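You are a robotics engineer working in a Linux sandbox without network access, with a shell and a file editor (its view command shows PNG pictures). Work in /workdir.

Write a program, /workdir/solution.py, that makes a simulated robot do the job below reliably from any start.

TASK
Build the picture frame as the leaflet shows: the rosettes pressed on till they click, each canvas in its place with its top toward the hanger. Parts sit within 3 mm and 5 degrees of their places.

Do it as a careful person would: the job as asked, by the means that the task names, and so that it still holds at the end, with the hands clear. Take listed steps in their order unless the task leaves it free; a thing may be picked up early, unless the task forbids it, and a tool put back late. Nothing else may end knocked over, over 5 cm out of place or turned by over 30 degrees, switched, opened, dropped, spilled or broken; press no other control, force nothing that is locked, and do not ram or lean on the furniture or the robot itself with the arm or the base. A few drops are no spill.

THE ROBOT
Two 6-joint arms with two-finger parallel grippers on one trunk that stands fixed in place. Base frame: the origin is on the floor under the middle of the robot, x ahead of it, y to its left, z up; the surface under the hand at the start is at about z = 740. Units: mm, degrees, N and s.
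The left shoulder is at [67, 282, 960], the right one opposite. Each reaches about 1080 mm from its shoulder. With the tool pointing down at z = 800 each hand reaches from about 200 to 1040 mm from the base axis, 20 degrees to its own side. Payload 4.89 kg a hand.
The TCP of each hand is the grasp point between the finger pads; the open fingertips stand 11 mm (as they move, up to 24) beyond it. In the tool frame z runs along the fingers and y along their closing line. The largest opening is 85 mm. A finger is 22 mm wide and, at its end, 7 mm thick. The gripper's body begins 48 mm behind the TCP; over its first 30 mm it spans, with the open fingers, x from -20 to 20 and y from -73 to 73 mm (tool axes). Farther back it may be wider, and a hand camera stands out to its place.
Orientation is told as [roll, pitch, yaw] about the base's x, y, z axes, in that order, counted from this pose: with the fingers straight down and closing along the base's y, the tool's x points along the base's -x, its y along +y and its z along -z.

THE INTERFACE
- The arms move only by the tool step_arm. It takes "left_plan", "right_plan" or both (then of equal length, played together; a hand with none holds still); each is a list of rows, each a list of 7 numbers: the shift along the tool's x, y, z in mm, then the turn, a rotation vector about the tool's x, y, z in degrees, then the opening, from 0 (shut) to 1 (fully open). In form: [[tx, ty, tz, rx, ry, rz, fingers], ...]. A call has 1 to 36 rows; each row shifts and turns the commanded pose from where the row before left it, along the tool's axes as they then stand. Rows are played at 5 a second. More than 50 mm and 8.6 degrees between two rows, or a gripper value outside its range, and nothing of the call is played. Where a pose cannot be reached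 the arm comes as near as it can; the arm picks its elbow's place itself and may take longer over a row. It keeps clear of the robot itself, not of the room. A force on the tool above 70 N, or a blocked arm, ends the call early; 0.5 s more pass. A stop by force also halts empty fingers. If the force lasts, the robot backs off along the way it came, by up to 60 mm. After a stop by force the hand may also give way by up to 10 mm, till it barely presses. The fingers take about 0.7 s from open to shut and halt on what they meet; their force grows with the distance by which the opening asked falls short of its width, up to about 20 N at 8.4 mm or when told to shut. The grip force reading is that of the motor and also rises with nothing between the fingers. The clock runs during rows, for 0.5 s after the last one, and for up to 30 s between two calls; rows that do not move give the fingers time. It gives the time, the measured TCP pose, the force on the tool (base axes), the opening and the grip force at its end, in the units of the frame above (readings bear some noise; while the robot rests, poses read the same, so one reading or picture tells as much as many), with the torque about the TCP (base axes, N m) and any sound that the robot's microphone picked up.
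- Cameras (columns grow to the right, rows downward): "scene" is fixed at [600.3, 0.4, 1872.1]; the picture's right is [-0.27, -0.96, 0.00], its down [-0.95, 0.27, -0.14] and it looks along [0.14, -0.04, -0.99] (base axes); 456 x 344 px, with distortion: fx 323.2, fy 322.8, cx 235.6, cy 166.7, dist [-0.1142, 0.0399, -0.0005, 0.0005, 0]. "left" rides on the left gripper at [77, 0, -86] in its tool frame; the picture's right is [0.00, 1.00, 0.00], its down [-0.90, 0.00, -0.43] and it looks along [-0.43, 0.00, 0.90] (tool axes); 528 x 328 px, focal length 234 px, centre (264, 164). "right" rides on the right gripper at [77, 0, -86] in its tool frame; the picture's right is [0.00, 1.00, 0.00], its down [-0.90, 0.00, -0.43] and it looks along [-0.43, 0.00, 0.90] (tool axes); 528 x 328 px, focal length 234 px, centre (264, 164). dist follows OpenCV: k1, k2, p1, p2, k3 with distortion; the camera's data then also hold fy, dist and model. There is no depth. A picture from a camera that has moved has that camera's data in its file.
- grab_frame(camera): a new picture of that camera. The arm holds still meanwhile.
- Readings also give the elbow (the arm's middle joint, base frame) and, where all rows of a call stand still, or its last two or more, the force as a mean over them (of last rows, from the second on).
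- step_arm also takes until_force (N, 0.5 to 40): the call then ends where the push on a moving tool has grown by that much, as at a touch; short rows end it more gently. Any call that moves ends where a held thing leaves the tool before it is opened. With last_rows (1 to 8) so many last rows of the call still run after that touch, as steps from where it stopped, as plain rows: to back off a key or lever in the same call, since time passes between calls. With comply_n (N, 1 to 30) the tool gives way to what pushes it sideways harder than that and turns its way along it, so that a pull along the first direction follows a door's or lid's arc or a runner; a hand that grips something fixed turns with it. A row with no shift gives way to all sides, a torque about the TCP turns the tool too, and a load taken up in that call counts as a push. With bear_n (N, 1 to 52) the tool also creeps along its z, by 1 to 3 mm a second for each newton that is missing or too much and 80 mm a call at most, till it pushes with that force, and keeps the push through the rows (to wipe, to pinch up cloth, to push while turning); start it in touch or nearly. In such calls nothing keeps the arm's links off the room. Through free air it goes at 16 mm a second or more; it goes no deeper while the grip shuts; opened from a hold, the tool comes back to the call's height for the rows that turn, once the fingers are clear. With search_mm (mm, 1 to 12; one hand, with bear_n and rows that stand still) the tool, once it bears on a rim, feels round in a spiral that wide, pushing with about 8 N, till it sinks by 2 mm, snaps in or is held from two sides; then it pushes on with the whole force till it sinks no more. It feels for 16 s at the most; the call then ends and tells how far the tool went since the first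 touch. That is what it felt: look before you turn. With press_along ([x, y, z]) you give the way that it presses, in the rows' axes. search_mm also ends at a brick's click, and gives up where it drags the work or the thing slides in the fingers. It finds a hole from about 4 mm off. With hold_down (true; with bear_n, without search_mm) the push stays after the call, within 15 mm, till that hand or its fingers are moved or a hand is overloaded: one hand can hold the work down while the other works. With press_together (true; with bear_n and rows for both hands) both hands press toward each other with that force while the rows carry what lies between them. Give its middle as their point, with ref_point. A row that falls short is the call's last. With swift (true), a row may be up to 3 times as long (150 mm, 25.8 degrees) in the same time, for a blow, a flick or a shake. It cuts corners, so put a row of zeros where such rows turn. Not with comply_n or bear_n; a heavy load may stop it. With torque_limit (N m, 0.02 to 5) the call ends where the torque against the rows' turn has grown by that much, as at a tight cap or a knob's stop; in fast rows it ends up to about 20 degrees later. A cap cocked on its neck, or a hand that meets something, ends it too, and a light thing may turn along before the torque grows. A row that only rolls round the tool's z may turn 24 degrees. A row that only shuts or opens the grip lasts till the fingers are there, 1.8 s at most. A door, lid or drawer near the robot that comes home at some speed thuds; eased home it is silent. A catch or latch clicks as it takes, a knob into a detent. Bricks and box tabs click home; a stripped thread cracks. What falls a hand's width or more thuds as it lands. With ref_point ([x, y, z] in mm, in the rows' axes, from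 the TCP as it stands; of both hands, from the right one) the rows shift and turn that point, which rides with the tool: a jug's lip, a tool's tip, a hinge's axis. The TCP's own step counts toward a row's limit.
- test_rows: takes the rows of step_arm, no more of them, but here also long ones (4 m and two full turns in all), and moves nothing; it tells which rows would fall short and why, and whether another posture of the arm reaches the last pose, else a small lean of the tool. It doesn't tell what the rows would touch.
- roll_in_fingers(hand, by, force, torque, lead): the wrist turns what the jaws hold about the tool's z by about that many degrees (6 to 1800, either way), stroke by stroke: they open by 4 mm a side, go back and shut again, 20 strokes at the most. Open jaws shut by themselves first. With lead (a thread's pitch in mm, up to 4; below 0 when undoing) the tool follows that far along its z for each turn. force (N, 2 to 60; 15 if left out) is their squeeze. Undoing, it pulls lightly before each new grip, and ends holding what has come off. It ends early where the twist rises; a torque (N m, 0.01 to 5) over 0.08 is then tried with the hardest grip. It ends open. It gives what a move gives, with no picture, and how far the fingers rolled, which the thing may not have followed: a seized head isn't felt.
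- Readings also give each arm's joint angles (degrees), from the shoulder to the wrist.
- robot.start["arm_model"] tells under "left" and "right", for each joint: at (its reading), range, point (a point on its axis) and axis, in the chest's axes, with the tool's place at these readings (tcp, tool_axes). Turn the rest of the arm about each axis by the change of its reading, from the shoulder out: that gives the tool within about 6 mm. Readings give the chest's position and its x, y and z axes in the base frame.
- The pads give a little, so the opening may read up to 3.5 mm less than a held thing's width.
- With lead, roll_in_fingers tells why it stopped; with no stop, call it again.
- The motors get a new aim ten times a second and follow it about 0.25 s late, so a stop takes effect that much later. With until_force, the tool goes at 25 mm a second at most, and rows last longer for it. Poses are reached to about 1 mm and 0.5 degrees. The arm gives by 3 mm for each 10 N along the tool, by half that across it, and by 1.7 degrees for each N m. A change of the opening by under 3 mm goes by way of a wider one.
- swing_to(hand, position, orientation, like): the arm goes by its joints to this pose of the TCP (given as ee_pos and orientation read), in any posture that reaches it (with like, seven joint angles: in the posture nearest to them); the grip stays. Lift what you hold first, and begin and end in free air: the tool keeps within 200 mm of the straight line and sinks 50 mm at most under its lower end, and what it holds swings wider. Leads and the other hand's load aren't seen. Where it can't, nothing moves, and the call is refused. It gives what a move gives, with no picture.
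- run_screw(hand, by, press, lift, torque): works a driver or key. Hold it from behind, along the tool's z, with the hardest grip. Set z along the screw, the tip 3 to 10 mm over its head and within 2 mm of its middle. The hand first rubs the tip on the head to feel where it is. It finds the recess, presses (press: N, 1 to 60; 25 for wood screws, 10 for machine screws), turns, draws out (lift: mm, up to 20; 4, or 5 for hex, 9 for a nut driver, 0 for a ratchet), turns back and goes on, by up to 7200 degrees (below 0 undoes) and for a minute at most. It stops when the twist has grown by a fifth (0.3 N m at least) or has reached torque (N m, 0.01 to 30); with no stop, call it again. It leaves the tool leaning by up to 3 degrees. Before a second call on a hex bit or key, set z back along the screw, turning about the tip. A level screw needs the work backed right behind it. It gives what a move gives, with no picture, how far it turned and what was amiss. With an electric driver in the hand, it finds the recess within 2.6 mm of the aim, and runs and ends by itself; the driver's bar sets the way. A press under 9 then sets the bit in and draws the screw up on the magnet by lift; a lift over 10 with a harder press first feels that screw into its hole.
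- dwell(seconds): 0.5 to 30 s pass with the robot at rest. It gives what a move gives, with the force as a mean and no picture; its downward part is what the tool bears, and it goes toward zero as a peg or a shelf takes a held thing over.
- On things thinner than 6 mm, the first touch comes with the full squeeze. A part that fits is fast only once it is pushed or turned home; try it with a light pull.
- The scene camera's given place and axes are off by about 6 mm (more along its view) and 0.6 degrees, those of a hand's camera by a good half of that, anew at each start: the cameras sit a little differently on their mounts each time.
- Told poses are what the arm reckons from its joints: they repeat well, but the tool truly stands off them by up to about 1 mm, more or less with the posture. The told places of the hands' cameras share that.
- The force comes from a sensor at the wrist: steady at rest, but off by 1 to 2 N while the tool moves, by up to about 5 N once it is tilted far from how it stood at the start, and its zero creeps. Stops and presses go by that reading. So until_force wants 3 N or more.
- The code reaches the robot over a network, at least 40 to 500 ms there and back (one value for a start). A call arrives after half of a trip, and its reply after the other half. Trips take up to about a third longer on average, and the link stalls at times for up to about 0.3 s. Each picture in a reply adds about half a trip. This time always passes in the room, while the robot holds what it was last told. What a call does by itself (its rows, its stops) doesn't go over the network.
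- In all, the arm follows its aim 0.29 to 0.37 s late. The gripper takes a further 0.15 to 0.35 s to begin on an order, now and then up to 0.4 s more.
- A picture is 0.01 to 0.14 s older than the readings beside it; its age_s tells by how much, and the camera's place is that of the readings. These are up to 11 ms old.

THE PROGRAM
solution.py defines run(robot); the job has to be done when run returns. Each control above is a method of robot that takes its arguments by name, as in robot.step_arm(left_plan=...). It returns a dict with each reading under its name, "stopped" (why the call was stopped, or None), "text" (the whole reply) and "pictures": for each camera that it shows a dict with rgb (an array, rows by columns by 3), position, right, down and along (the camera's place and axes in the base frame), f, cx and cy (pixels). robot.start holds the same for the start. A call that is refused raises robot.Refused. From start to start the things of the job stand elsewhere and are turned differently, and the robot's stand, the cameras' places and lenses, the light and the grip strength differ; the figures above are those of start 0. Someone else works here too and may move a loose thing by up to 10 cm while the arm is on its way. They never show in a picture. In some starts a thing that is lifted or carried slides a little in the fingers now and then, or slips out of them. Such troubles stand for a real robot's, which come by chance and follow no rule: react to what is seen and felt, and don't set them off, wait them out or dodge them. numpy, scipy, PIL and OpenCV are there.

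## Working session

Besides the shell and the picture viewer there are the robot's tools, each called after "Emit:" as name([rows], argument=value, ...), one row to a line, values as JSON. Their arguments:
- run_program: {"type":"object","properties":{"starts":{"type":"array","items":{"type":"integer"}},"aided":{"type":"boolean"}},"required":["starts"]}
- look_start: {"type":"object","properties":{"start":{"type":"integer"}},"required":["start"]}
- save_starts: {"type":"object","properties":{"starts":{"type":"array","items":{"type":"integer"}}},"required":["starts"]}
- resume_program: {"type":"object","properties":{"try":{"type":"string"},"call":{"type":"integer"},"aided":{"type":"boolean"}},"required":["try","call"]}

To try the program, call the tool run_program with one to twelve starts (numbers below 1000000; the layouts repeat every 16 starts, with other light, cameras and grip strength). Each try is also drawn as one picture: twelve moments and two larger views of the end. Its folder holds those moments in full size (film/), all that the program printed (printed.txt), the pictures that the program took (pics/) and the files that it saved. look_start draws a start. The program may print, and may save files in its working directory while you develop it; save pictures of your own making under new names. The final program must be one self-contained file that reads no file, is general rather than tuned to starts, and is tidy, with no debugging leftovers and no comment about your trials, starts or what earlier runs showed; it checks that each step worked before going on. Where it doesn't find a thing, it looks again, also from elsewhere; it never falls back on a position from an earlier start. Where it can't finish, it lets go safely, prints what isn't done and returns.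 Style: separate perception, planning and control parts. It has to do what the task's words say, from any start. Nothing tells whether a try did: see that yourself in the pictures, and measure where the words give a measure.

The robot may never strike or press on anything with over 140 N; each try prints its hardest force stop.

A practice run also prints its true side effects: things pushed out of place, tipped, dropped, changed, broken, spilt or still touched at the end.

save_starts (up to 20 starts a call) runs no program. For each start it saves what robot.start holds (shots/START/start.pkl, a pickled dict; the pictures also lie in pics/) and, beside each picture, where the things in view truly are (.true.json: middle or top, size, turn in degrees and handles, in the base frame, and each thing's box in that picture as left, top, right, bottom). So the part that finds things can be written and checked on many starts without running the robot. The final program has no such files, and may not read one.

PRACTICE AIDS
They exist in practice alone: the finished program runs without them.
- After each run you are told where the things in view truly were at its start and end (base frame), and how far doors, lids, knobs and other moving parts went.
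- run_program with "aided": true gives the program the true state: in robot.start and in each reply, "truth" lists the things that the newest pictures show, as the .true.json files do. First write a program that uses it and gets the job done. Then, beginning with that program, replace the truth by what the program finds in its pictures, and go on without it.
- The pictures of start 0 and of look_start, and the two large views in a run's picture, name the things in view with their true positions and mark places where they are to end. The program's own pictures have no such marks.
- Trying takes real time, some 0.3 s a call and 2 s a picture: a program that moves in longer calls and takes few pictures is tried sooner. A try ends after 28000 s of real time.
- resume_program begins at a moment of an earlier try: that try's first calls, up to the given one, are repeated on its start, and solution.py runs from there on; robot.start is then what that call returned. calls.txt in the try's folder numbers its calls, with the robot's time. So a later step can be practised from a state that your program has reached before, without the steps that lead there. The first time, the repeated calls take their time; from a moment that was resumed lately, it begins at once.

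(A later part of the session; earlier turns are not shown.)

```bash
cd /workdir && cat src/a_geometry.py src/b_kit.py
```

```text
"""Builds the gallery picture frame of the leaflet with two arms and their hand cameras.

Sections: geometry, the kit, perception, planning, control, the job.
Units are mm, degrees and N. A pose is a 4 x 4 matrix in the base frame unless named otherwise.
"""
import itertools
from collections import Counter
from dataclasses import dataclass, field, replace
from functools import cache, cached_property, lru_cache

import cv2
import numpy as np
from scipy.optimize import least_squares, linear_sum_assignment
from scipy.spatial.transform import Rotation
from scipy.special import ndtr

# ======================================================================================
# Geometry
# ======================================================================================

UP = np.array([0.0, 0.0, 1.0])
TOOL_DOWN = np.diag([-1.0, 1.0, -1.0])


def turn(axis, degrees):
    """Rotation about the axis 'x', 'y' or 'z'."""
    c, s = np.cos(np.radians(degrees)), np.sin(np.radians(degrees))
    i, j = {"x": (1, 2), "y": (2, 0), "z": (0, 1)}[axis]
    rotation = np.eye(3)
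    rotation[i, i], rotation[i, j], rotation[j, i], rotation[j, j] = c, -s, s, c
    return rotation


def pose(position=(0, 0, 0), rotation=None):
    result = np.eye(4)
    result[:3, 3] = position
    if rotation is not None:
        result[:3, :3] = rotation
    return result


def level(x, y, z, yaw=0.0):
    """Pose of something that lies level."""
    return pose((x, y, z), turn("z", yaw))


def raised(place, height):
    return pose((0, 0, height)) @ place


def inverse(place):
    return pose(-place[:3, :3].T @ place[:3, 3], place[:3, :3].T)


def apply(place, points):
    return np.asarray(points, float) @ place[:3, :3].T + place[:3, 3]


def twist(vector):
    """Pose from a shift and a rotation vector."""
    return pose(vector[:3], cv2.Rodrigues(np.radians(np.asarray(vector[3:6], float)))[0])


def twists(vectors):
    """The same for many vectors."""
    result = np.tile(np.eye(4), (len(vectors), 1, 1))
    result[:, :3, 3], result[:, :3, :3] = vectors[:, :3], Rotation.from_rotvec(vectors[:, 3:], degrees=True).as_matrix()
    return result


def untwist(place):
    return np.r_[place[:3, 3], Rotation.from_matrix(place[:3, :3]).as_rotvec(degrees=True)]


def yaw_of(place):
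    return np.degrees(np.arctan2(place[1, 0], place[0, 0]))


def tilt_of(place):
    return np.degrees(np.arccos(np.clip(place[2, 2], -1, 1)))


def wrap(angle, period=360.0):
    return (angle + period / 2) % period - period / 2


def distance(first, second):
    """Level distance between two poses."""
    return float(np.hypot(*(first[:2, 3] - second[:2, 3])))


def angle_between(first, second):
    return float(np.linalg.norm(untwist(inverse(first) @ second)[3:]))


def circle(radius, count):
    angle = np.arange(count) * 2 * np.pi / count
    return radius * np.c_[np.cos(angle), np.sin(angle), np.zeros(count)]


def corners_of(boxes):
    return np.array([corner for low, high in boxes for corner in itertools.product(*zip(low, high))])


def within(points, boxes, margin=0.0):
    """For each point, whether it lies in one of the boxes."""
    return ((points[:, None] > boxes[:, 0] - margin) & (points[:, None] < boxes[:, 1] + margin)).all(2).any(1)


def first_hits(origins, ways, boxes, margin=0.0):
    """For each ray, after how many times its way it meets the first of the boxes; infinite if never."""
    ways = np.where(abs(ways) < 1e-9, 1e-9, ways)[:, None]
    first = (boxes[:, 0] - margin - origins[..., None, :]) / ways
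    second = (boxes[:, 1] + margin - origins[..., None, :]) / ways
    enter, leave = np.minimum(first, second).max(2), np.maximum(first, second).min(2)
    return np.where(leave > np.maximum(enter, 0), enter, np.inf).min(1)


def rays_blocked(eye, points, boxes, margin):
    """For each point, whether one of the boxes lies between it and the eye, or holds it."""
    return first_hits(points, eye - points, boxes, margin) < 1


class Shape:
    """A rigid body as boxes (for occlusion and clearance), as points along its edges and as patches of colour."""

    def __init__(self, spacing=2.5):
        self.spacing = spacing
        self.samples = []
        self.solids = []
        self.patches = []       # from above: (colour, x, y, half length, half width or None if round)
        self.picture = None     # on its top, with pixels of 2.5 mm

    def edge(self, start, end, normal, other_normal, crease=True, warm_side=0):
        """An edge between two faces. A crease also shows when both of them face the camera.

        warm_side is 1 if, seen from outside, the colour to its left is the warmer, -1 if the colder, else 0.
        """
        start, end = np.array(start, float), np.array(end, float)
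        length = np.linalg.norm(end - start)
        count = max(1, round(length / self.spacing))
        for share in (np.arange(count) + 0.5) / count:
            self.samples.append(np.r_[start + share * (end - start), (end - start) / length,
                                      normal, other_normal, crease, warm_side])

    def marking(self, points, facing=UP, warm_side=0):
        """A line on a level face."""
        for start, end in zip(points[:-1], points[1:]):
            self.edge(start, end, facing, facing, warm_side=warm_side)

    def hole(self, x, z, facing, radius=3.6):
        """The rim of a hole for a peg."""
        self.marking(circle(radius, 16)[np.arange(17) % 16] + (x, 0, z), facing)

    def prism(self, profile, near, far, crease=True):
        """An anticlockwise (x, z) profile drawn out along y."""
        profile = np.array(profile, float)
        run = np.roll(profile, -1, 0) - profile
        normals = np.c_[run[:, 1], np.zeros(len(run)), -run[:, 0]] / np.hypot(*run.T)[:, None]
        for (x, z), (dx, dz), normal, before in zip(profile, run, normals, np.roll(normals, 1, 0)):
            self.edge((x, near, z), (x, far, z), before, normal, crease)
            self.edge((x, near, z), (x + dx, near, z + dz), normal, (0, -1, 0), crease)
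            self.edge((x, far, z), (x + dx, far, z + dz), normal, (0, 1, 0), crease)

    def block(self, low, high, crease=True):
        profile = [(low[0], low[2]), (high[0], low[2]), (high[0], high[2]), (low[0], high[2])]
        self.prism(profile, low[1], high[1], crease)
        self.solids.append((low, high))

    def lathe(self, centre, profile, facets, lobes=0.0, creases=()):
        """A (radius, z) profile swept round an upright axis, with eight lobes of that relative height."""
        angle = np.arange(facets) * 2 * np.pi / facets
        swell = 1 + lobes * (1 - np.cos(8 * angle)) / 2
        rings = np.array([np.c_[centre[0] + r * swell * np.cos(angle), centre[1] + r * swell * np.sin(angle),
                                np.full(facets, z)] for r, z in profile])
        sides = np.cross(np.roll(rings, -1, 1)[:-1] - rings[:-1], rings[1:] - rings[:-1])
        sides /= np.linalg.norm(sides, axis=2, keepdims=True)
        faces = np.concatenate([np.tile(-UP, (1, facets, 1)), sides, np.tile(UP, (1, facets, 1))])
        for j, i in itertools.product(range(len(profile)), range(facets)):
            self.edge(rings[j, i], rings[j, (i + 1) % facets], faces[j, i], faces[j + 1, i], j in creases)
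            if j + 1 < len(profile):
                self.edge(rings[j, i], rings[j + 1, i], faces[j + 1, i - 1], faces[j + 1, i], False)

    def moved(self, place):
        """The same body in another frame, all in its main colour."""
        shape, table = Shape(), np.array(self.samples)
        directions = [table[:, first:first + 3] @ place[:3, :3].T for first in (3, 6, 9)]
        shape.samples = np.hstack([apply(place, table[:, :3]), *directions, table[:, 12:]])
        shape.solids = np.sort(apply(place, self.boxes), axis=1)
        shape.patches = [(self.patches[0][0], 0, 0, 500, 500)]
        return shape

    @cached_property
    def edges(self):
        """Points, tangents, the normals of the two faces, the crease flags and the warm sides."""
        table = np.array(self.samples)
        return table[:, 0:3], table[:, 3:6], table[:, 6:9], table[:, 9:12], table[:, 12] > 0, table[:, 13]

    @cached_property
    def boxes(self):
        return np.array(self.solids, float)

    @cached_property
    def corners(self):
        return corners_of([(self.boxes[:, 0].min(0), self.boxes[:, 1].max(0))])


# ======================================================================================
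# The kit: its parts and where the leaflet puts them
# ======================================================================================
# A part's own frame lies in the middle of its underside, x along its length. The y axis of
# the board points to the hanger, and that of a canvas to the top of its picture.

TABLE_Z = 740.0
BOARD_TOP, PAD_TOP, PEG_TOP = 7.55, 10.3, 29.0
PEG_X, PEG_Y = 127.55, 67.7
CELL_X, CELL_Y = 79.7, 29.85
RAIL_HALF_WIDTH, RAIL_HEIGHT = 11.55, 13.7
DIVIDER_HALF_WIDTH, DIVIDER_HEIGHT, NOTCH_HALF_WIDTH = 4.0, 12.65, 4.55
CANVAS_HEIGHT, CANVAS_RELEASE, CANVAS_END_GRIPS = 17.4, 3.2, (-21, 21)
HANGER = (0.0, 97.0, 4.0)
PEGS = list(itertools.product((-PEG_X, PEG_X), (-PEG_Y, PEG_Y)))
CELLS = list(itertools.product((-CELL_X, 0.0, CELL_X), (-CELL_Y, CELL_Y)))

GREEN, WOOD, PAD, BROWN = (135, 170, 130), (187, 171, 109), (53, 56, 44), (105, 72, 39)
GOLD, WHITE, HOLE = (155, 124, 28), (194, 196, 164), (35, 22, 12)

#MOTIFS#


def motif_picture(name):
    """The picture on a canvas as an array whose rows run along its y axis."""
    palette, *rows = MOTIFS[name].split()
    colours = np.frombuffer(bytes.fromhex(palette), np.uint8).reshape(-1, 3)
    digits = np.array([int(digit, 16) for digit in "".join(rows)])
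    return colours[digits.reshape(20, 28)[::-1]].astype(np.float32)


@dataclass(eq=False)
class Kind:
    """What is known about one sort of part."""
    name: str
    shape: Shape
    size: tuple             # length, width, height
    symmetry: float = 180   # the smallest turn that leaves it the same
    grips: tuple = ()       # where to hold it: (shift along x, yaw of the tool, width between the pads)
    tip_height: float = 4.5  # of the fingertips over its underside
    landmarks: tuple = ()   # points that fix it lengthwise; the hand's camera must see one of them
    motif: str = None
    entry_height: float = RAIL_HEIGHT  # over its seat, from where it may touch pegs or walls
    release_height: float = 0.0  # over its seat, where the fingers have no room to take it all the way
    mounted: tuple = ()     # (shape, pose) of what has been fitted to it
    righted: "Kind" = None  # if this is a part on its side or back: what it is after one turn toward upright
    stance: np.ndarray = field(default_factory=pose)    # the frame of the upright part in this one

    @property
    def upright(self):
        return self.righted.upright if self.righted else self


def make_board():
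    shape = Shape(3.0)
    shape.block((-139.12, -79.3, 0), (139.12, 79.3, BOARD_TOP))
    for x, y in CELLS:
        shape.block((x - 35, y - 25, BOARD_TOP), (x + 35, y + 25, PAD_TOP), crease=False)
    for x, y in PEGS:
        shape.lathe((x, y), [(3, BOARD_TOP), (3, PEG_TOP - 2), (1.8, PEG_TOP)], 12)
        shape.solids.append(((x - 2.1, y - 2.1, BOARD_TOP), (x + 2.1, y + 2.1, PEG_TOP)))
    shape.patches = [(WOOD, 0, 0, 139.12, 79.3)] + [(PAD, x, y, 35, 25) for x, y in CELLS]
    return Kind("board", shape, (278.3, 158.6, BOARD_TOP))


def make_rail(name, hole, lap_below, shifts):
    end, body = hole + 12.0, hole - 12.55
    w, h, lap = RAIL_HALF_WIDTH, RAIL_HEIGHT, 6.5 if lap_below else 7.4
    shape = Shape()
    if lap_below:
        right = [(end, 0), (end, lap), (body, lap), (body, h)]
    else:
        right = [(body, 0), (body, lap), (end, lap), (end, h)]
    shape.prism(right + [(-x, z) for x, z in reversed(right)], -w, w)
    shape.solids = [((-body, -w, 0), (body, w, h)),
                    ((-end, -w, 0 if lap_below else lap), (end, w, lap if lap_below else h))]
    face = lap if lap_below else h
    shape.patches = [(BROWN, 0, 0, end, w)]
    for side in (-1, 1):
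        shape.hole(side * hole, face, UP)
        shape.hole(side * hole, 0 if lap_below else lap, -UP)
        for border in (-1, 1):
            y = side * 8.03 + border * 0.88
            shape.marking([(-body, y, h + 0.3), (body, y, h + 0.3)], warm_side=-border)
        shape.patches += [(GOLD, 0, side * 8, body, 1.0), (HOLE, side * hole, 0, 3.5, None)]
    grips = tuple((x, yaw, 2 * w) for x in shifts for yaw in (0, 180))
    return Kind(name, shape, (2 * end, 2 * w, h), grips=grips, landmarks=((-hole, 0, face), (hole, 0, face)),
                entry_height=PEG_TOP - BOARD_TOP - (0 if lap_below else lap))


def make_divider(name, end, notches, open_above, shifts):
    w, h, n = DIVIDER_HALF_WIDTH, DIVIDER_HEIGHT, NOTCH_HALF_WIDTH
    rim = h if open_above else 0
    floor = 5.8 if open_above else h - 5.8
    cut = [point for x in notches for point in ((x - n, rim), (x - n, floor), (x + n, floor), (x + n, rim))]
    shape = Shape(2.0)
    if open_above:
        shape.prism([(-end, 0), (end, 0), (end, h)] + cut[::-1] + [(-end, h)], -w, w)
    else:
        shape.prism([(-end, 0)] + cut + [(end, 0), (end, h), (-end, h)], -w, w)
    stops = [-end] + [x + side * n for x in notches for side in (-1, 1)] + [end]
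    shape.solids = [((a, -w, 0), (b, w, h)) for a, b in zip(stops[::2], stops[1::2])]
    shape.solids.append(((-end, -w, 0 if open_above else floor), (end, w, floor if open_above else h)))
    marks = [-end, end] + (list(notches) if open_above else [])
    shape.patches = [(WHITE, 0, 0, end, w + 1)]
    grips = tuple((x, yaw, 2 * w) for x in shifts for yaw in (0, 180))
    return Kind(name, shape, (2 * end, 2 * w, h), grips=grips, landmarks=tuple((x, 0, h) for x in marks))


def rosette_shape(lobes):
    shape, core = Shape(), 11.0 / (1 + lobes / 2)
    shape.lathe((0, 0), [(core, 0), (core, 8.6), (core - 2.2, 11.0)], 32, lobes, creases=(1,))
    shape.hole(0, 0, -UP, 2.9)
    shape.solids = [((-10, -4, 0), (10, 4, 8.5)), ((-4, -10, 0), (4, 10, 8.5)),
                    ((-7.2, -7.2, 0), (7.2, 7.2, 8.5)), ((-3, -3, 0), (3, 3, 13.4))]
    shape.patches = [(GOLD, 0, 0, 12, None)]
    return shape


def make_rosette():
    return Kind("rosette", rosette_shape(0.098), (22.8, 22.8, 8.6), symmetry=45,
                grips=tuple((0, yaw, 22.3) for yaw in range(0, 360, 45)), tip_height=2.2,
                entry_height=PEG_TOP - BOARD_TOP - RAIL_HEIGHT)


def make_canvas(motif):
    shape = Shape(2.0)
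    shape.block((-35, -25, 0), (35, 25, CANVAS_HEIGHT))
    shape.patches, shape.picture = [(WHITE, 0, 0, 36, 26)], motif_picture(motif)
    grips = tuple((0, yaw, 70.0 if yaw % 180 else 50.0) for yaw in range(0, 360, 90))
    return Kind(motif + " canvas", shape, (70, 50, CANVAS_HEIGHT), symmetry=360, grips=grips, tip_height=9.0,
                motif=motif, release_height=CANVAS_RELEASE)


def make_overturned(righted, name, rotation):
    """A part that has fallen on another face, as a kind of its own."""
    kind = righted.upright
    shape = rosette_shape(0) if kind is ROSETTE else kind.shape
    points = shape.edges[0] @ rotation.T
    low, high = points.min(0), points.max(0)
    stance = pose((*-(low + high)[:2] / 2, -low[2]), rotation)
    shape, width = shape.moved(stance), high[1] - low[1]
    if kind is ROSETTE:
        shape.solids, width = [apply(stance, (0, 0, 5.5)) + np.outer((-1, 1), (3.5, 8, 3.5))], kind.grips[0][2]
    shifts = CANVAS_END_GRIPS if kind.motif else [x for x, yaw, _ in kind.grips if yaw == 0]
    return Kind(f"{kind.name} on its {name}", shape, tuple(high - low), symmetry=360, righted=righted, stance=stance,
                grips=tuple((x, yaw, width) for x in shifts for yaw in (0, 180)),
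                tip_height=max(1.5, high[2] - low[2] - 22))


@cache
def stances_of(kind):
    """The ways in which a part of that kind can come to lie, upright first."""
    axis, to_side, to_back = ("y", 84, 156) if kind is ROSETTE else ("x", 90, 180)
    side = make_overturned(kind, "side", turn(axis, to_side))
    return kind, side, make_overturned(side, "back", turn(axis, to_back))


BOARD = make_board()
LONG_RAIL = make_rail("long rail", PEG_X, True, (0, -25, 25, -40, 40, -50, 50, -60, 60, -75, 75, -95, 95))
SHORT_RAIL = make_rail("short rail", PEG_Y, False, (0, -20, 20, -40, 40))
ROSETTE = make_rosette()
LONG_DIVIDER = make_divider("long divider", 114.85, (-CELL_X / 2, CELL_X / 2), True, (0, -20, 20, -65, 65, -95, 95))
SHORT_DIVIDER = make_divider("short divider", 54.9, (0,), False, (0, -21, 21, -28, 28, -40, 40))
CANVASES = {motif: make_canvas(motif) for motif in MOTIFS}


@dataclass(eq=False)
class Slot:
    """A place on the board, in the board's frame, and the kind of part that belongs there."""
    kind: Kind
    seat: np.ndarray
    label: str


def canvas_slots(motifs, y):
    return [Slot(CANVASES[motif], level(x, y, PAD_TOP), motif + " canvas")
            for motif, x in zip(motifs, (-CELL_X, 0, CELL_X))]


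SIDES, ENDS = {-1: "left", 1: "right"}, {-1: "bottom", 1: "top"}
STEPS = [
    [Slot(LONG_RAIL, level(0, s * PEG_Y, BOARD_TOP), f"{ENDS[s]} rail") for s in ENDS],
    [Slot(SHORT_RAIL, level(s * PEG_X, 0, BOARD_TOP, 90), f"{SIDES[s]} rail") for s in SIDES],
    [Slot(ROSETTE, level(s * PEG_X, e * PEG_Y, BOARD_TOP + RAIL_HEIGHT), f"{ENDS[e]} {SIDES[s]} rosette")
     for s in SIDES for e in ENDS],
    [Slot(LONG_DIVIDER, level(0, 0, BOARD_TOP), "long divider")],
    [Slot(SHORT_DIVIDER, level(s * CELL_X / 2, 0, BOARD_TOP, 90), f"{SIDES[s]} short divider") for s in SIDES],
    canvas_slots(("hill", "palm", "sunflower"), CELL_Y) + canvas_slots(("harbour", "cat", "poppy"), -CELL_Y),
]
SLOTS = [slot for step in STEPS for slot in step]
SPINE = next(slot for slot in SLOTS if slot.kind is LONG_DIVIDER)


@dataclass(eq=False)
class Part:
    """One loose thing, where it was last seen."""
    kind: Kind
    place: np.ndarray
    score: float = 1.0
    doubtful: bool = True   # whether it may have fallen over, until it has been looked at closely

    @property
    def is_stray(self):
        """Whether it does not simply lie upright on the table."""
        return self.kind.righted is not None or self.place[2, 3] > TABLE_Z + 1 or tilt_of(self.place) > 1

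    def covers(self, other):
        """Whether the middle of the other lies within its outline."""
        return bool((abs(apply(inverse(self.place), other.place[:3, 3])[:2]) < np.divide(self.kind.size[:2], 2)).all())


@dataclass
class Leaflet:
    """It stands at the back of the table and leans backward."""
    foot: np.ndarray    # the middle of its lower edge, x toward the back
    HALF_WIDTH, SLOPE = 210.0, 0.5

    def hides(self, points):
        """Which points of the table it stands on or hides."""
        x, y, _ = np.moveaxis(apply(inverse(self.foot), points), -1, 0)
        return (x > -6) & (abs(y) < self.HALF_WIDTH + 8 + 0.4 * x)

    def depth_of(self, points):
        """How far the worst of some points has come too near to it; 0 if all are clear."""
        x, y, z = apply(inverse(self.foot), points).T
        return np.max(x - self.SLOPE * z + 5, where=abs(y) < self.HALF_WIDTH + 25, initial=0)


# --------------------------------------------------------------------------------------
# The hand
# --------------------------------------------------------------------------------------

MAX_OPENING = 85.0
FINGER_HALF_WIDTH, FINGER_THICKNESS = 11.0, 7.0
CAMERA_MOUNT = pose((76.8, 0, -85.75), turn("y", -25.486) @ turn("z", 90))


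def finger_length(gap):
    """How far the fingertips stand beyond the TCP."""
    return float(np.interp(gap, [0, 26, 42, 56, 71, 85], [24.1, 24.0, 22.5, 20.1, 16.4, 11.4]))


def hand_boxes(gap):
    """The gripper's body and fingers in the tool frame."""
    tip, inner = finger_length(gap), gap / 2
    finger = [((-FINGER_HALF_WIDTH, inner, tip - 40), (FINGER_HALF_WIDTH, inner + FINGER_THICKNESS, tip)),
              ((-8, inner, tip - 40), (8, inner + 13, tip - 15)),
              ((-14, inner, tip - 58), (14, inner + 28, tip - 38)),
              ((-20, inner, -90), (20, inner + 40, tip - 53))]
    mirrored = [((low[0], -high[1], low[2]), (high[0], -low[1], high[2])) for low, high in finger]
    return np.array([((-20, -45, -130), (20, 45, -59))] + finger + mirrored, float)
```

```bash
cd /workdir && sed -n 1,430p src/c_perception.py
```

```text
# ======================================================================================
# Perception
# ======================================================================================

GAMMA = 2.2
EDGE_TOLERANCE = 0.6    # by how many mm an edge may lie off and still count
WARMTH = np.array([1, 1, -1], np.float32)


@dataclass
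class Camera:
    """What has been learnt about one hand camera."""
    mount: np.ndarray               # its pose in the tool frame
    table_colour: np.ndarray = None

    def tints_of(self, colours):
        """The tints that it shows for things of these colours, the brightest of which may dazzle it."""
        return tints(np.minimum((colours + 12) * (self.table_colour + 12) / np.add(GREEN, 12) - 12, 255),
                     self.table_colour)


def sample(image, pixels, interpolation=cv2.INTER_LINEAR):
    return cv2.remap(image, np.asarray(pixels, np.float32), None, interpolation, borderMode=cv2.BORDER_REPLICATE)


def recent_property(method):
    """A property that is remembered for the last few objects only, to spare memory."""
    return property(lru_cache(maxsize=4)(method))


class View:
    """A picture of a hand camera with the state of that hand."""
    DIRECTIONS = 12

    def __init__(self, picture, camera, tool_position, gap):
        axes = Rotation.from_matrix(np.c_[picture["right"], picture["down"], picture["along"]]).as_matrix()
        self.tool = pose(tool_position, axes @ CAMERA_MOUNT[:3, :3].T)
        self.camera, self.gap = camera, gap
        self.rgb = picture["rgb"]
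        self.focal = picture["f"]
        self.centre = np.array([picture["cx"], picture["cy"]]) - 0.5
        self.size = np.array(self.rgb.shape[1::-1])

    @property
    def eye(self):
        return self.tool @ self.camera.mount

    @recent_property
    def smooth(self):
        return cv2.GaussianBlur(self.rgb.astype(np.float32), (0, 0), 0.7)

    @cached_property
    def exposure(self):
        return np.clip(np.percentile(self.smooth[..., 1], 80) / 170, 0.5, 1.2)

    @recent_property
    def light_gradients(self):
        """Gradients of the linear light, across and down. In these, blur does not shift an edge."""
        light = cv2.GaussianBlur((self.rgb.astype(np.float32) / 255) ** GAMMA, (0, 0), 0.7)
        return cv2.Scharr(light, -1, 1, 0) / 32, cv2.Scharr(light, -1, 0, 1) / 32

    @recent_property
    def gain(self):
        """Turns a step of linear light into one of grey levels, alike for dim and bright pictures."""
        grey = np.maximum(cv2.GaussianBlur(self.smooth, (0, 0), 2.0), 40) / 255
        return (255 / GAMMA / grey ** (GAMMA - 1) / self.exposure).astype(np.float32)

    @recent_property
    def edge_maps(self):
        """For each direction of an edge's normal, how much every pixel looks like such an edge.

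        The value is negative where the colours grow colder in that direction.
        """
        across, down = (cv2.Scharr(self.smooth, -1, *order) / (32 * self.exposure) for order in ((1, 0), (0, 1)))
        xx, xy, yy = (across * across).sum(2), (across * down).sum(2), (down * down).sum(2)
        warmer_across, warmer_down = across @ WARMTH, down @ WARMTH
        maps = np.empty((self.DIRECTIONS, *xx.shape), np.float16)
        for index, angle in enumerate(np.arange(self.DIRECTIONS) * np.pi / self.DIRECTIONS):
            c, s = np.float32(np.cos(angle)), np.float32(np.sin(angle))
            normal = np.sqrt(np.maximum(xx * c * c + 2 * xy * c * s + yy * s * s, 0))
            along = np.sqrt(np.maximum(xx + yy - normal ** 2, 0))
            strength = np.maximum(normal - along, 0)
            maps[index] = np.copysign(strength / (strength + 10), warmer_across * c + warmer_down * s)
        return maps

    def project(self, points, eye=None):
        local = apply(inverse(self.eye if eye is None else eye), points)
        return local[..., :2] / np.maximum(local[..., 2:], 1) * self.focal + self.centre

    def sees(self, points, occluders=(), border=5):
        """Which points lie in the picture, hidden neither by the hand nor by a (shape, pose) given."""
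        pixels = self.project(points)
        seen = ((pixels > border) & (pixels < self.size - 1 - border)).all(1)
        screens = [(hand_boxes(self.gap + 2.2), self.tool, 1.5)] + [(s.boxes, place, 0.8) for s, place in occluders]
        for boxes, place, margin in screens:
            back, left = inverse(place), np.flatnonzero(seen)
            seen[left] = ~rays_blocked(apply(back, self.eye[:3, 3]), apply(back, points[left]), boxes, margin)
        return seen

    def free_pixels(self):
        """A mask of the picture without its rim and without the hand."""
        free = np.zeros(self.size[::-1], np.uint8)
        free[2:-2, 2:-2] = 1
        for low, high in hand_boxes(self.gap):
            corners = apply(self.tool, corners_of([(low - 2, high + 2)]))
            corners = corners[apply(inverse(self.eye), corners)[:, 2] > 5]
            cv2.fillConvexPoly(free, cv2.convexHull(self.project(corners).astype(np.int32)), 0)
        return free

    def visible_edges(self, shape, place, occluders):
        """Points and tangents (base frame) and warm sides of the edges of a body that show in this picture."""
        points, tangents, normals, other_normals, creases, warm_sides = shape.edges
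        eye = apply(inverse(place), self.eye[:3, 3])
        front, other_front = ((n * (eye - points)).sum(1) > 0 for n in (normals, other_normals))
        index = np.flatnonzero((front != other_front) | (front & creases))
        index = index[~rays_blocked(eye, points[index], shape.boxes, -0.15)]
        index = index[self.sees(apply(place, points[index]), occluders)]
        return apply(place, points[index]), tangents[index] @ place[:3, :3].T, warm_sides[index]


class Overview(View):
    """A picture of the fixed camera over the table, rid of its distortion. It is coarse and a few cm off."""

    def __init__(self, picture):
        lens = np.array([[picture["f"], 0, picture["cx"]], [0, picture["fy"], picture["cy"]], [0, 0, 1]])
        rgb = cv2.undistort(picture["rgb"], lens, np.array(picture["dist"], float))
        super().__init__({**picture, "rgb": rgb}, Camera(pose(rotation=CAMERA_MOUNT[:3, :3])), picture["position"], 0)

    def free_pixels(self):
        return np.pad(np.ones(self.size[::-1] - 4, np.uint8), 2)


class Outline:
    """The edges that a group of bodies should show in one view, and where the picture has them."""

    def __init__(self, view, bodies, occluders=()):
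        self.view = view
        found = [view.visible_edges(shape, place, [*occluders, *bodies[:i], *bodies[i + 1:]])
                 for i, (shape, place) in enumerate(bodies)]
        self.points, tangents, self.warm_sides = (np.concatenate(column) for column in zip(*found))
        self.pixels = view.project(self.points)
        along = view.project(self.points + 0.3 * tangents) - self.pixels
        self.along = along / (np.linalg.norm(along, axis=1, keepdims=True) + 1e-9)
        self.normals = self.along[:, ::-1] * (1, -1)
        self.scale = view.focal / apply(inverse(view.eye), self.points)[:, 2]

    def flow(self, frame):
        """How the points move in the picture for each of the six small motions in that frame."""
        steps = [frame @ twist(0.05 * unit) @ inverse(frame) for unit in np.eye(6)]
        return np.stack([(self.view.project(apply(step, self.points)) - self.pixels) / 0.05 for step in steps], 2)

    def jacobian(self, frame):
        return np.einsum("ki,kij->kj", self.normals, self.flow(frame))

    def edgeness(self, index, shifts):
        """How much the picture looks like their edge at some of the points, after each of many shifts (px)."""
        pixels = self.pixels[index, :, None].astype(np.float32) + shifts
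        u, v = (np.clip(np.rint(pixels[:, i]).astype(np.int32), 0, self.view.size[i] - 1) for i in (0, 1))
        angle = np.arctan2(self.normals[index, 1], self.normals[index, 0])
        half_turns, direction = np.divmod(np.rint(angle / np.pi * View.DIRECTIONS).astype(int), View.DIRECTIONS)
        found = self.view.edge_maps[direction[:, None], v, u].astype(np.float32)
        wrong_way = found * (self.warm_sides[index] * (-1.0) ** half_turns).astype(np.float32)[:, None] < 0
        return np.where(wrong_way, 0, abs(found))

    def measure(self, reach):
        """Offset (px) along the normal to the best edge within reach, and its strength."""
        offsets = np.arange(-reach - 1, reach + 1.01, 0.25)
        line = self.pixels[:, None] + offsets[:, None] * self.normals[:, None]
        slope = sum(sample(gradient, line + k * self.along[:, None], cv2.INTER_CUBIC) * weight[:, None, None]
                    for k in (-1, 0, 1) for gradient, weight in zip(self.view.light_gradients, self.normals.T)) / 3
        size = np.linalg.norm(slope * sample(self.view.gain, self.pixels[:, None]), axis=2)
        peaks = np.zeros_like(size)
        peaks[:, 2:-2] = size[:, 2:-2] * ((size[:, 2:-2] >= size[:, 1:-3]) & (size[:, 2:-2] > size[:, 3:-1]))
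        peaks[slope @ WARMTH * self.warm_sides[:, None] < 0] = 0
        rows = np.arange(len(size))
        best = (peaks * np.exp(-0.5 * (offsets / reach) ** 2)).argmax(1)
        strength = peaks[rows, best]
        best = np.clip(best, 2, len(offsets) - 3)
        before, peak, after = (size[rows, best + k] for k in (-2, 0, 2))
        fraction = np.clip((before - after) / (2 * (before - 2 * peak + after) - 1e-9), -0.5, 0.5)
        return offsets[best] + 0.5 * fraction, strength


@dataclass
class Fit:
    """A rigid correction of where some bodies were thought to be."""
    motion: np.ndarray
    support: float              # share of their edges that the pictures confirm, in the worst direction
    spread: np.ndarray = None   # standard errors in the frame of the fit


def shifted(bodies, motion):
    return [(shape, motion @ place) for shape, place in bodies]


def edge_weights(residuals, strength, noise):
    return np.clip((strength - 2) / 12, 0, 1) / (1 + (residuals / (2 * noise)) ** 2) / noise ** 2 / 3


def search_motion(outlines, frame, ranges):
    """The motion within the ranges that lays the outlines best on the edges of their pictures."""
    free = np.flatnonzero(ranges)
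    flows = [outline.flow(frame)[..., free] for outline in outlines]
    across = [np.einsum("ki,kij->kj", o.normals, flow) ** 2 for o, flow in zip(outlines, flows)]
    total = np.vstack(across).sum(0) + 1e-9
    speed = np.sqrt((np.vstack(across) ** 2).sum(0) / total)
    counts = np.maximum(np.asarray(ranges)[free] * speed / 1.3, 1)
    counts *= min(1.0, (12000 / np.prod(2 * counts + 1)) ** (1 / len(free)))
    axes = [np.linspace(-1, 1, 2 * max(1, round(count)) + 1) for count in counts]
    shares = np.array(list(itertools.product(*axes)), np.float32)
    grid = shares * np.asarray(ranges, np.float32)[free]
    score = -0.02 * len(free) * (shares ** 2).mean(1)
    stride = max(1, sum(len(o.points) for o in outlines) // 300)
    for outline, flow, squares in zip(outlines, flows, across):
        index = np.arange(0, len(flow), stride)
        for batch in np.array_split(index, len(index) // 30 + 1):
            found = outline.edgeness(batch, flow[batch].astype(np.float32) @ grid.T)
            score += stride * (squares[batch] / total).sum(1).astype(np.float32) @ found
    best = np.zeros(6)
    best[free] = grid[score.argmax()]
    return best


def fit_bodies(views, bodies, frame, ranges, spreads, occluders=()):
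    """Moves a rigid group of (shape, pose) onto the pictures' edges.

    ranges says how far to search, and spreads how far it is likely to be off, for the three shifts
    and the three turns in the given frame.
    """
    def trace(vector):
        motion = frame @ twist(vector) @ inverse(frame)
        outlines = [Outline(view, shifted(bodies, motion), occluders) for view in views]
        return motion, [outline for outline in outlines if len(outline.points) > 5]

    vector = np.zeros(6)
    motion, outlines = trace(vector)
    if outlines and np.any(ranges):
        vector = search_motion(outlines, frame, ranges)
    stiffness = np.diag(1 / np.square(spreads))
    for reach in (3.5, 2.5, 1.5, 1.5):
        motion, outlines = trace(vector)
        if not outlines:
            return Fit(np.eye(4), 0.0, np.asarray(spreads, float))
        jacobian = np.vstack([outline.jacobian(motion @ frame) for outline in outlines])
        offsets, strength = np.hstack([outline.measure(reach) for outline in outlines])
        step = np.zeros(6)
        for _ in range(4):
            weights = edge_weights(offsets - jacobian @ step, strength, max(0.3, reach / 5))
            hessian = jacobian.T @ (jacobian * weights[:, None]) + stiffness
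            step = np.linalg.solve(hessian, jacobian.T @ (weights * offsets) - stiffness @ vector)
        vector = untwist(twist(vector) @ twist(step))
    scale = np.concatenate([outline.scale for outline in outlines])
    confirmed = (abs(offsets - jacobian @ step) < np.maximum(0.9, EDGE_TOLERANCE * scale)) & (strength > 3.5)
    squares = jacobian[:, np.asarray(spreads) >= 1.5] ** 2 + scale[:, None] ** 2 / len(scale)
    support = min([confirmed.mean(), *(confirmed @ squares / squares.sum(0))])
    return Fit(frame @ twist(vector) @ inverse(frame), support, np.sqrt(np.diag(np.linalg.inv(hessian))))


def fit_lying(views, part, occluders=(), shift=6.0, swing=6.0, slide=0.0):
    """Refines a loose part in the plane that it lies in. Returns its pose and the support for it."""
    swing = min(swing, np.degrees(1.5 * shift / (part.kind.size[0] / 2)))
    if part.kind is ROSETTE:
        swing = ROSETTE.symmetry / 2
    fit = fit_bodies(views, [(part.kind.shape, part.place)], part.place, (max(shift, slide), shift, 0, 0, 0, swing),
                     (10, 10, 0.6, 0.02, 0.02, 30), occluders)
    moved = inverse(part.place) @ fit.motion @ part.place
    return part.place @ level(*moved[:2, 3], 0, yaw_of(moved)), fit.support


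def sighting_slope(kind, held, width):
    """How aslant the hand's camera sees the best landmark of a held bar; infinite if it sees none well."""
    if not kind.landmarks:
        return 0.0
    points = apply(held, kind.landmarks)
    local, nudged = (apply(inverse(CAMERA_MOUNT), p) for p in (points, points + held[:3, 0]))
    rays, nudged_rays = local[:, :2] / local[:, 2:], nudged[:, :2] / nudged[:, 2:]
    seen = ((abs(rays) < (1.0, 0.62)).all(1) & (np.linalg.norm(nudged_rays - rays, axis=1) > 1 / 215)
            & ~rays_blocked(CAMERA_MOUNT[:3, 3], points, hand_boxes(width), 1))
    sights = apply(inverse(held), CAMERA_MOUNT[:3, 3]) - kind.landmarks
    return np.where(seen, abs(sights[:, 0] / sights[:, 2]), np.inf).min()


def fit_held(view, kind, held, doubt, occluders=()):
    """Refines the pose of a part in the tool frame. It can only have slid and swung between the pads.

    With a doubt of zero it is taken to have kept its depth and pitch, which one picture shows least well.
    """
    place = view.tool @ held
    closing = view.tool[:3, 1]
    along = np.cross(closing, place[:3, 2])
    along /= np.linalg.norm(along)
    pinch = apply(view.tool, (0, 0, finger_length(view.gap) - 4))
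    frame = pose(pinch, np.c_[along, closing, np.cross(along, closing)])
    slide = max(doubt, 1) * np.isfinite(sighting_slope(kind, held, view.gap))
    pitch = 0 if kind is ROSETTE else doubt * min(6.0, np.degrees(8 / kind.size[0]))
    ranges = (2.5 * slide, 0, 2.5 * doubt, 0, pitch, 0)
    spreads = (2 * slide + 0.02, 0.7, 0.12 + 1.5 * doubt, 0.3, 0.12 + pitch / 2, 5 if kind is ROSETTE else 0.7)
    fit = fit_bodies([view], [(kind.shape, place)], frame, ranges, spreads, occluders)
    return inverse(view.tool) @ fit.motion @ place, fit.support


def track_held(view, kind, held, keen, occluders=()):
    """The pose of a part in the fingers and its support. If not keen, only a plain slide is believed."""
    firm, firm_support = fit_held(view, kind, held, 0, occluders)
    if firm_support > 0.7 and (kind is ROSETTE or not keen):
        return firm, firm_support
    fits = []
    for doubt in (1, 2) if kind is ROSETTE else (1, 2, 4):
        loose, support = fit_held(view, kind, held, doubt, occluders)
        unlikeliness = np.linalg.norm((loose - firm)[:3, 3]) if kind is ROSETTE else doubt - 1
        fits.append((loose, support - 0.03 * unlikeliness))
        if support > 0.75:
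            break
    loose, support = max(fits, key=lambda fit: fit[1])
    slide = abs(apply(inverse(firm) @ loose, kind.shape.corners) - kind.shape.corners).max()
    if support > max(firm_support + 0.15, 0.5) or keen and slide > 2.5 and support > max(firm_support - 0.05, 0.5):
        return loose, support
    return firm, firm_support


def fit_frame(views, bodies, occluders=(), shift=4.0):
    """Refines the pose of the board, the first of the bodies, together with those that are on it."""
    board = bodies[0][1]
    frame = pose(np.r_[np.mean([view.tool[:2, 3] for view in views], 0), TABLE_Z])
    flat = level(*board[:2, 3], TABLE_Z, yaw_of(board))
    fit = fit_bodies(views, shifted(bodies, flat @ inverse(board)), frame, (shift, shift, 1.2, 0, 0, shift / 3),
                     (4, 4, 0.3, 0.03, 0.03, 2), occluders)
    return fit.motion @ flat, fit.support


def fit_fitted(views, kind, place, occluders, play=2.0):
    """Refines a part that lies flat in its slot, within so many mm of a pose."""
    swing = ROSETTE.symmetry / 2 if kind is ROSETTE else np.degrees(1.5 * play / kind.size[0])
    ranges = np.array((play, play, 0, 0, 0, swing)) * (play > 1)
    fit = fit_bodies(views, [(kind.shape, place)], place, ranges, (play, play, 0.02, 0.01, 0.01, swing), occluders)
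    return fit.motion @ place, fit.support


def calibrate(views, board):
    """Finds how a camera sits on its hand from its views of the board. Returns the board's pose or None."""
    camera = views[0].camera
    sightings = []
    for view in views:
        frame = pose(board[:3, 3], view.eye[:3, :3])
        seen = board
        for ranges in ((12, 12, 12, 0, 0, 0), (3, 3, 3, 0, 0, 2)):
            fit = fit_bodies([view], [(BOARD.shape, seen)], frame, ranges, (20, 20, 20, 1, 1, 3))
            seen = fit.motion @ seen
        if fit.support > 0.45:
            sightings.append((view, seen))
    if len(sightings) < 4:
        return None
    relative = [inverse(view.eye) @ seen for view, seen in sightings]

    def misfit(vector):
        mount, place = CAMERA_MOUNT @ twist(vector[:6]), board @ twist(vector[6:])
        errors = [untwist(inverse(place) @ view.tool @ mount @ seen) / (0.2, 0.2, 0.3, 0.12, 0.12, 0.05)
                  for (view, _), seen in zip(sightings, relative)]
        upright = [(place[2, 3] - TABLE_Z) / 0.5, *np.degrees(place[:2, 2]) / 0.05]
        return np.r_[np.ravel(errors), upright, vector[:6] / (4, 4, 4, 0.5, 0.5, 0.5)]

    solution = least_squares(misfit, np.zeros(12), loss="soft_l1")
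    if np.sqrt(np.mean(np.minimum(solution.fun ** 2, 100))) > 2.5:
        return None
    camera.mount = CAMERA_MOUNT @ twist(solution.x[:6])
    place = board @ twist(solution.x[6:])
    return level(*place[:3, 3], yaw_of(place))


# --------------------------------------------------------------------------------------
# Finding things by their colours
# --------------------------------------------------------------------------------------

def tints(colours, table_colour):
    """Brightness, redness and blueness against the table: alike in any light and camera."""
    ratio = np.log((np.asarray(colours, np.float32) + 12) / (np.asarray(table_colour, np.float32) + 12))
    mix = np.array([[0.2, 1.5, 0], [0.3, -1.5, -0.7], [0.1, 0, 0.7]], np.float32)
    return ratio @ mix


def paint(colours, shape, x, y):
    """Paints in the colours that a shape shows from above at points of its own frame."""
    for colour, centre_x, centre_y, half_x, half_y in shape.patches:
        dx, dy = abs(x - centre_x), abs(y - centre_y)
        colours[np.hypot(dx, dy) <= half_x if half_y is None else (dx <= half_x) & (dy <= half_y)] = colour
    if shape.picture is not None:
        inside = (abs(x) < 34.9) & (abs(y) < 24.9)
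        colours[inside] = sample(shape.picture, np.dstack([x + 33.75, y + 23.75]) / 2.5)[inside]


def look_from_above(kind, x, y):
    """The colours that a part on the table shows at a grid of points of its own frame."""
    colours = np.full((*x.shape, 3), GREEN, np.float32)
    for shape, place in ((kind.shape, pose()), *kind.mounted):
        local = apply(inverse(place), np.dstack([x, y, np.zeros_like(x)]))
        paint(colours, shape, local[..., 0], local[..., 1])
    return colours


def likeness(first, second):
    first, second = (a.reshape(-1, 3) - a.reshape(-1, 3).mean(0) for a in (first, second))
    return float((first * second).sum() / (np.linalg.norm(first) * np.linalg.norm(second) + 1e-9))


def motif_match(view, kind, place, occluders=()):
    """How well a canvas' face shows its picture, and the same for what tells its top from its bottom."""
    x, y = np.meshgrid(np.arange(-31.25, 32, 2.5), np.arange(-21.25, 22, 2.5))
    points = apply(place, np.dstack([x, y, np.full_like(x, CANVAS_HEIGHT)]))
    visible = view.sees(points.reshape(-1, 3), occluders, border=1).reshape(x.shape)
    paired = visible & visible[::-1, ::-1]
    if paired.mean() < 0.3:
        return 0.0, 0.0
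    blurred = cv2.GaussianBlur(view.smooth, (0, 0), 1.0)
    seen = tints(sample(blurred, view.project(points)), view.camera.table_colour)
    known = tints(look_from_above(kind, x, y), GREEN)
    even = known + known[::-1, ::-1]
    calm = 1 / (1 + sum(slope ** 2 for slope in np.gradient(even, axis=(0, 1))).sum(2, keepdims=True) / 0.1)
    lopsided = [(calm * (picture - picture[::-1, ::-1]))[paired] for picture in (seen, known)]
    return likeness(seen[visible], known[visible]), likeness(*lopsided)


def hanger_side(views, board):
    """Above zero if the brass ring lies on the board's +y side, below if on the other."""
    angle = np.radians(np.arange(20, 161, 10))
    evidence = []
    for side in (1, -1):
        peaks = []
        for view in views:
            ring = np.stack([np.c_[r * np.cos(angle), side * (HANGER[1] - 10 + r * np.sin(angle)),
                                   np.full(len(angle), HANGER[2])] for r in np.arange(7, 18)])
```

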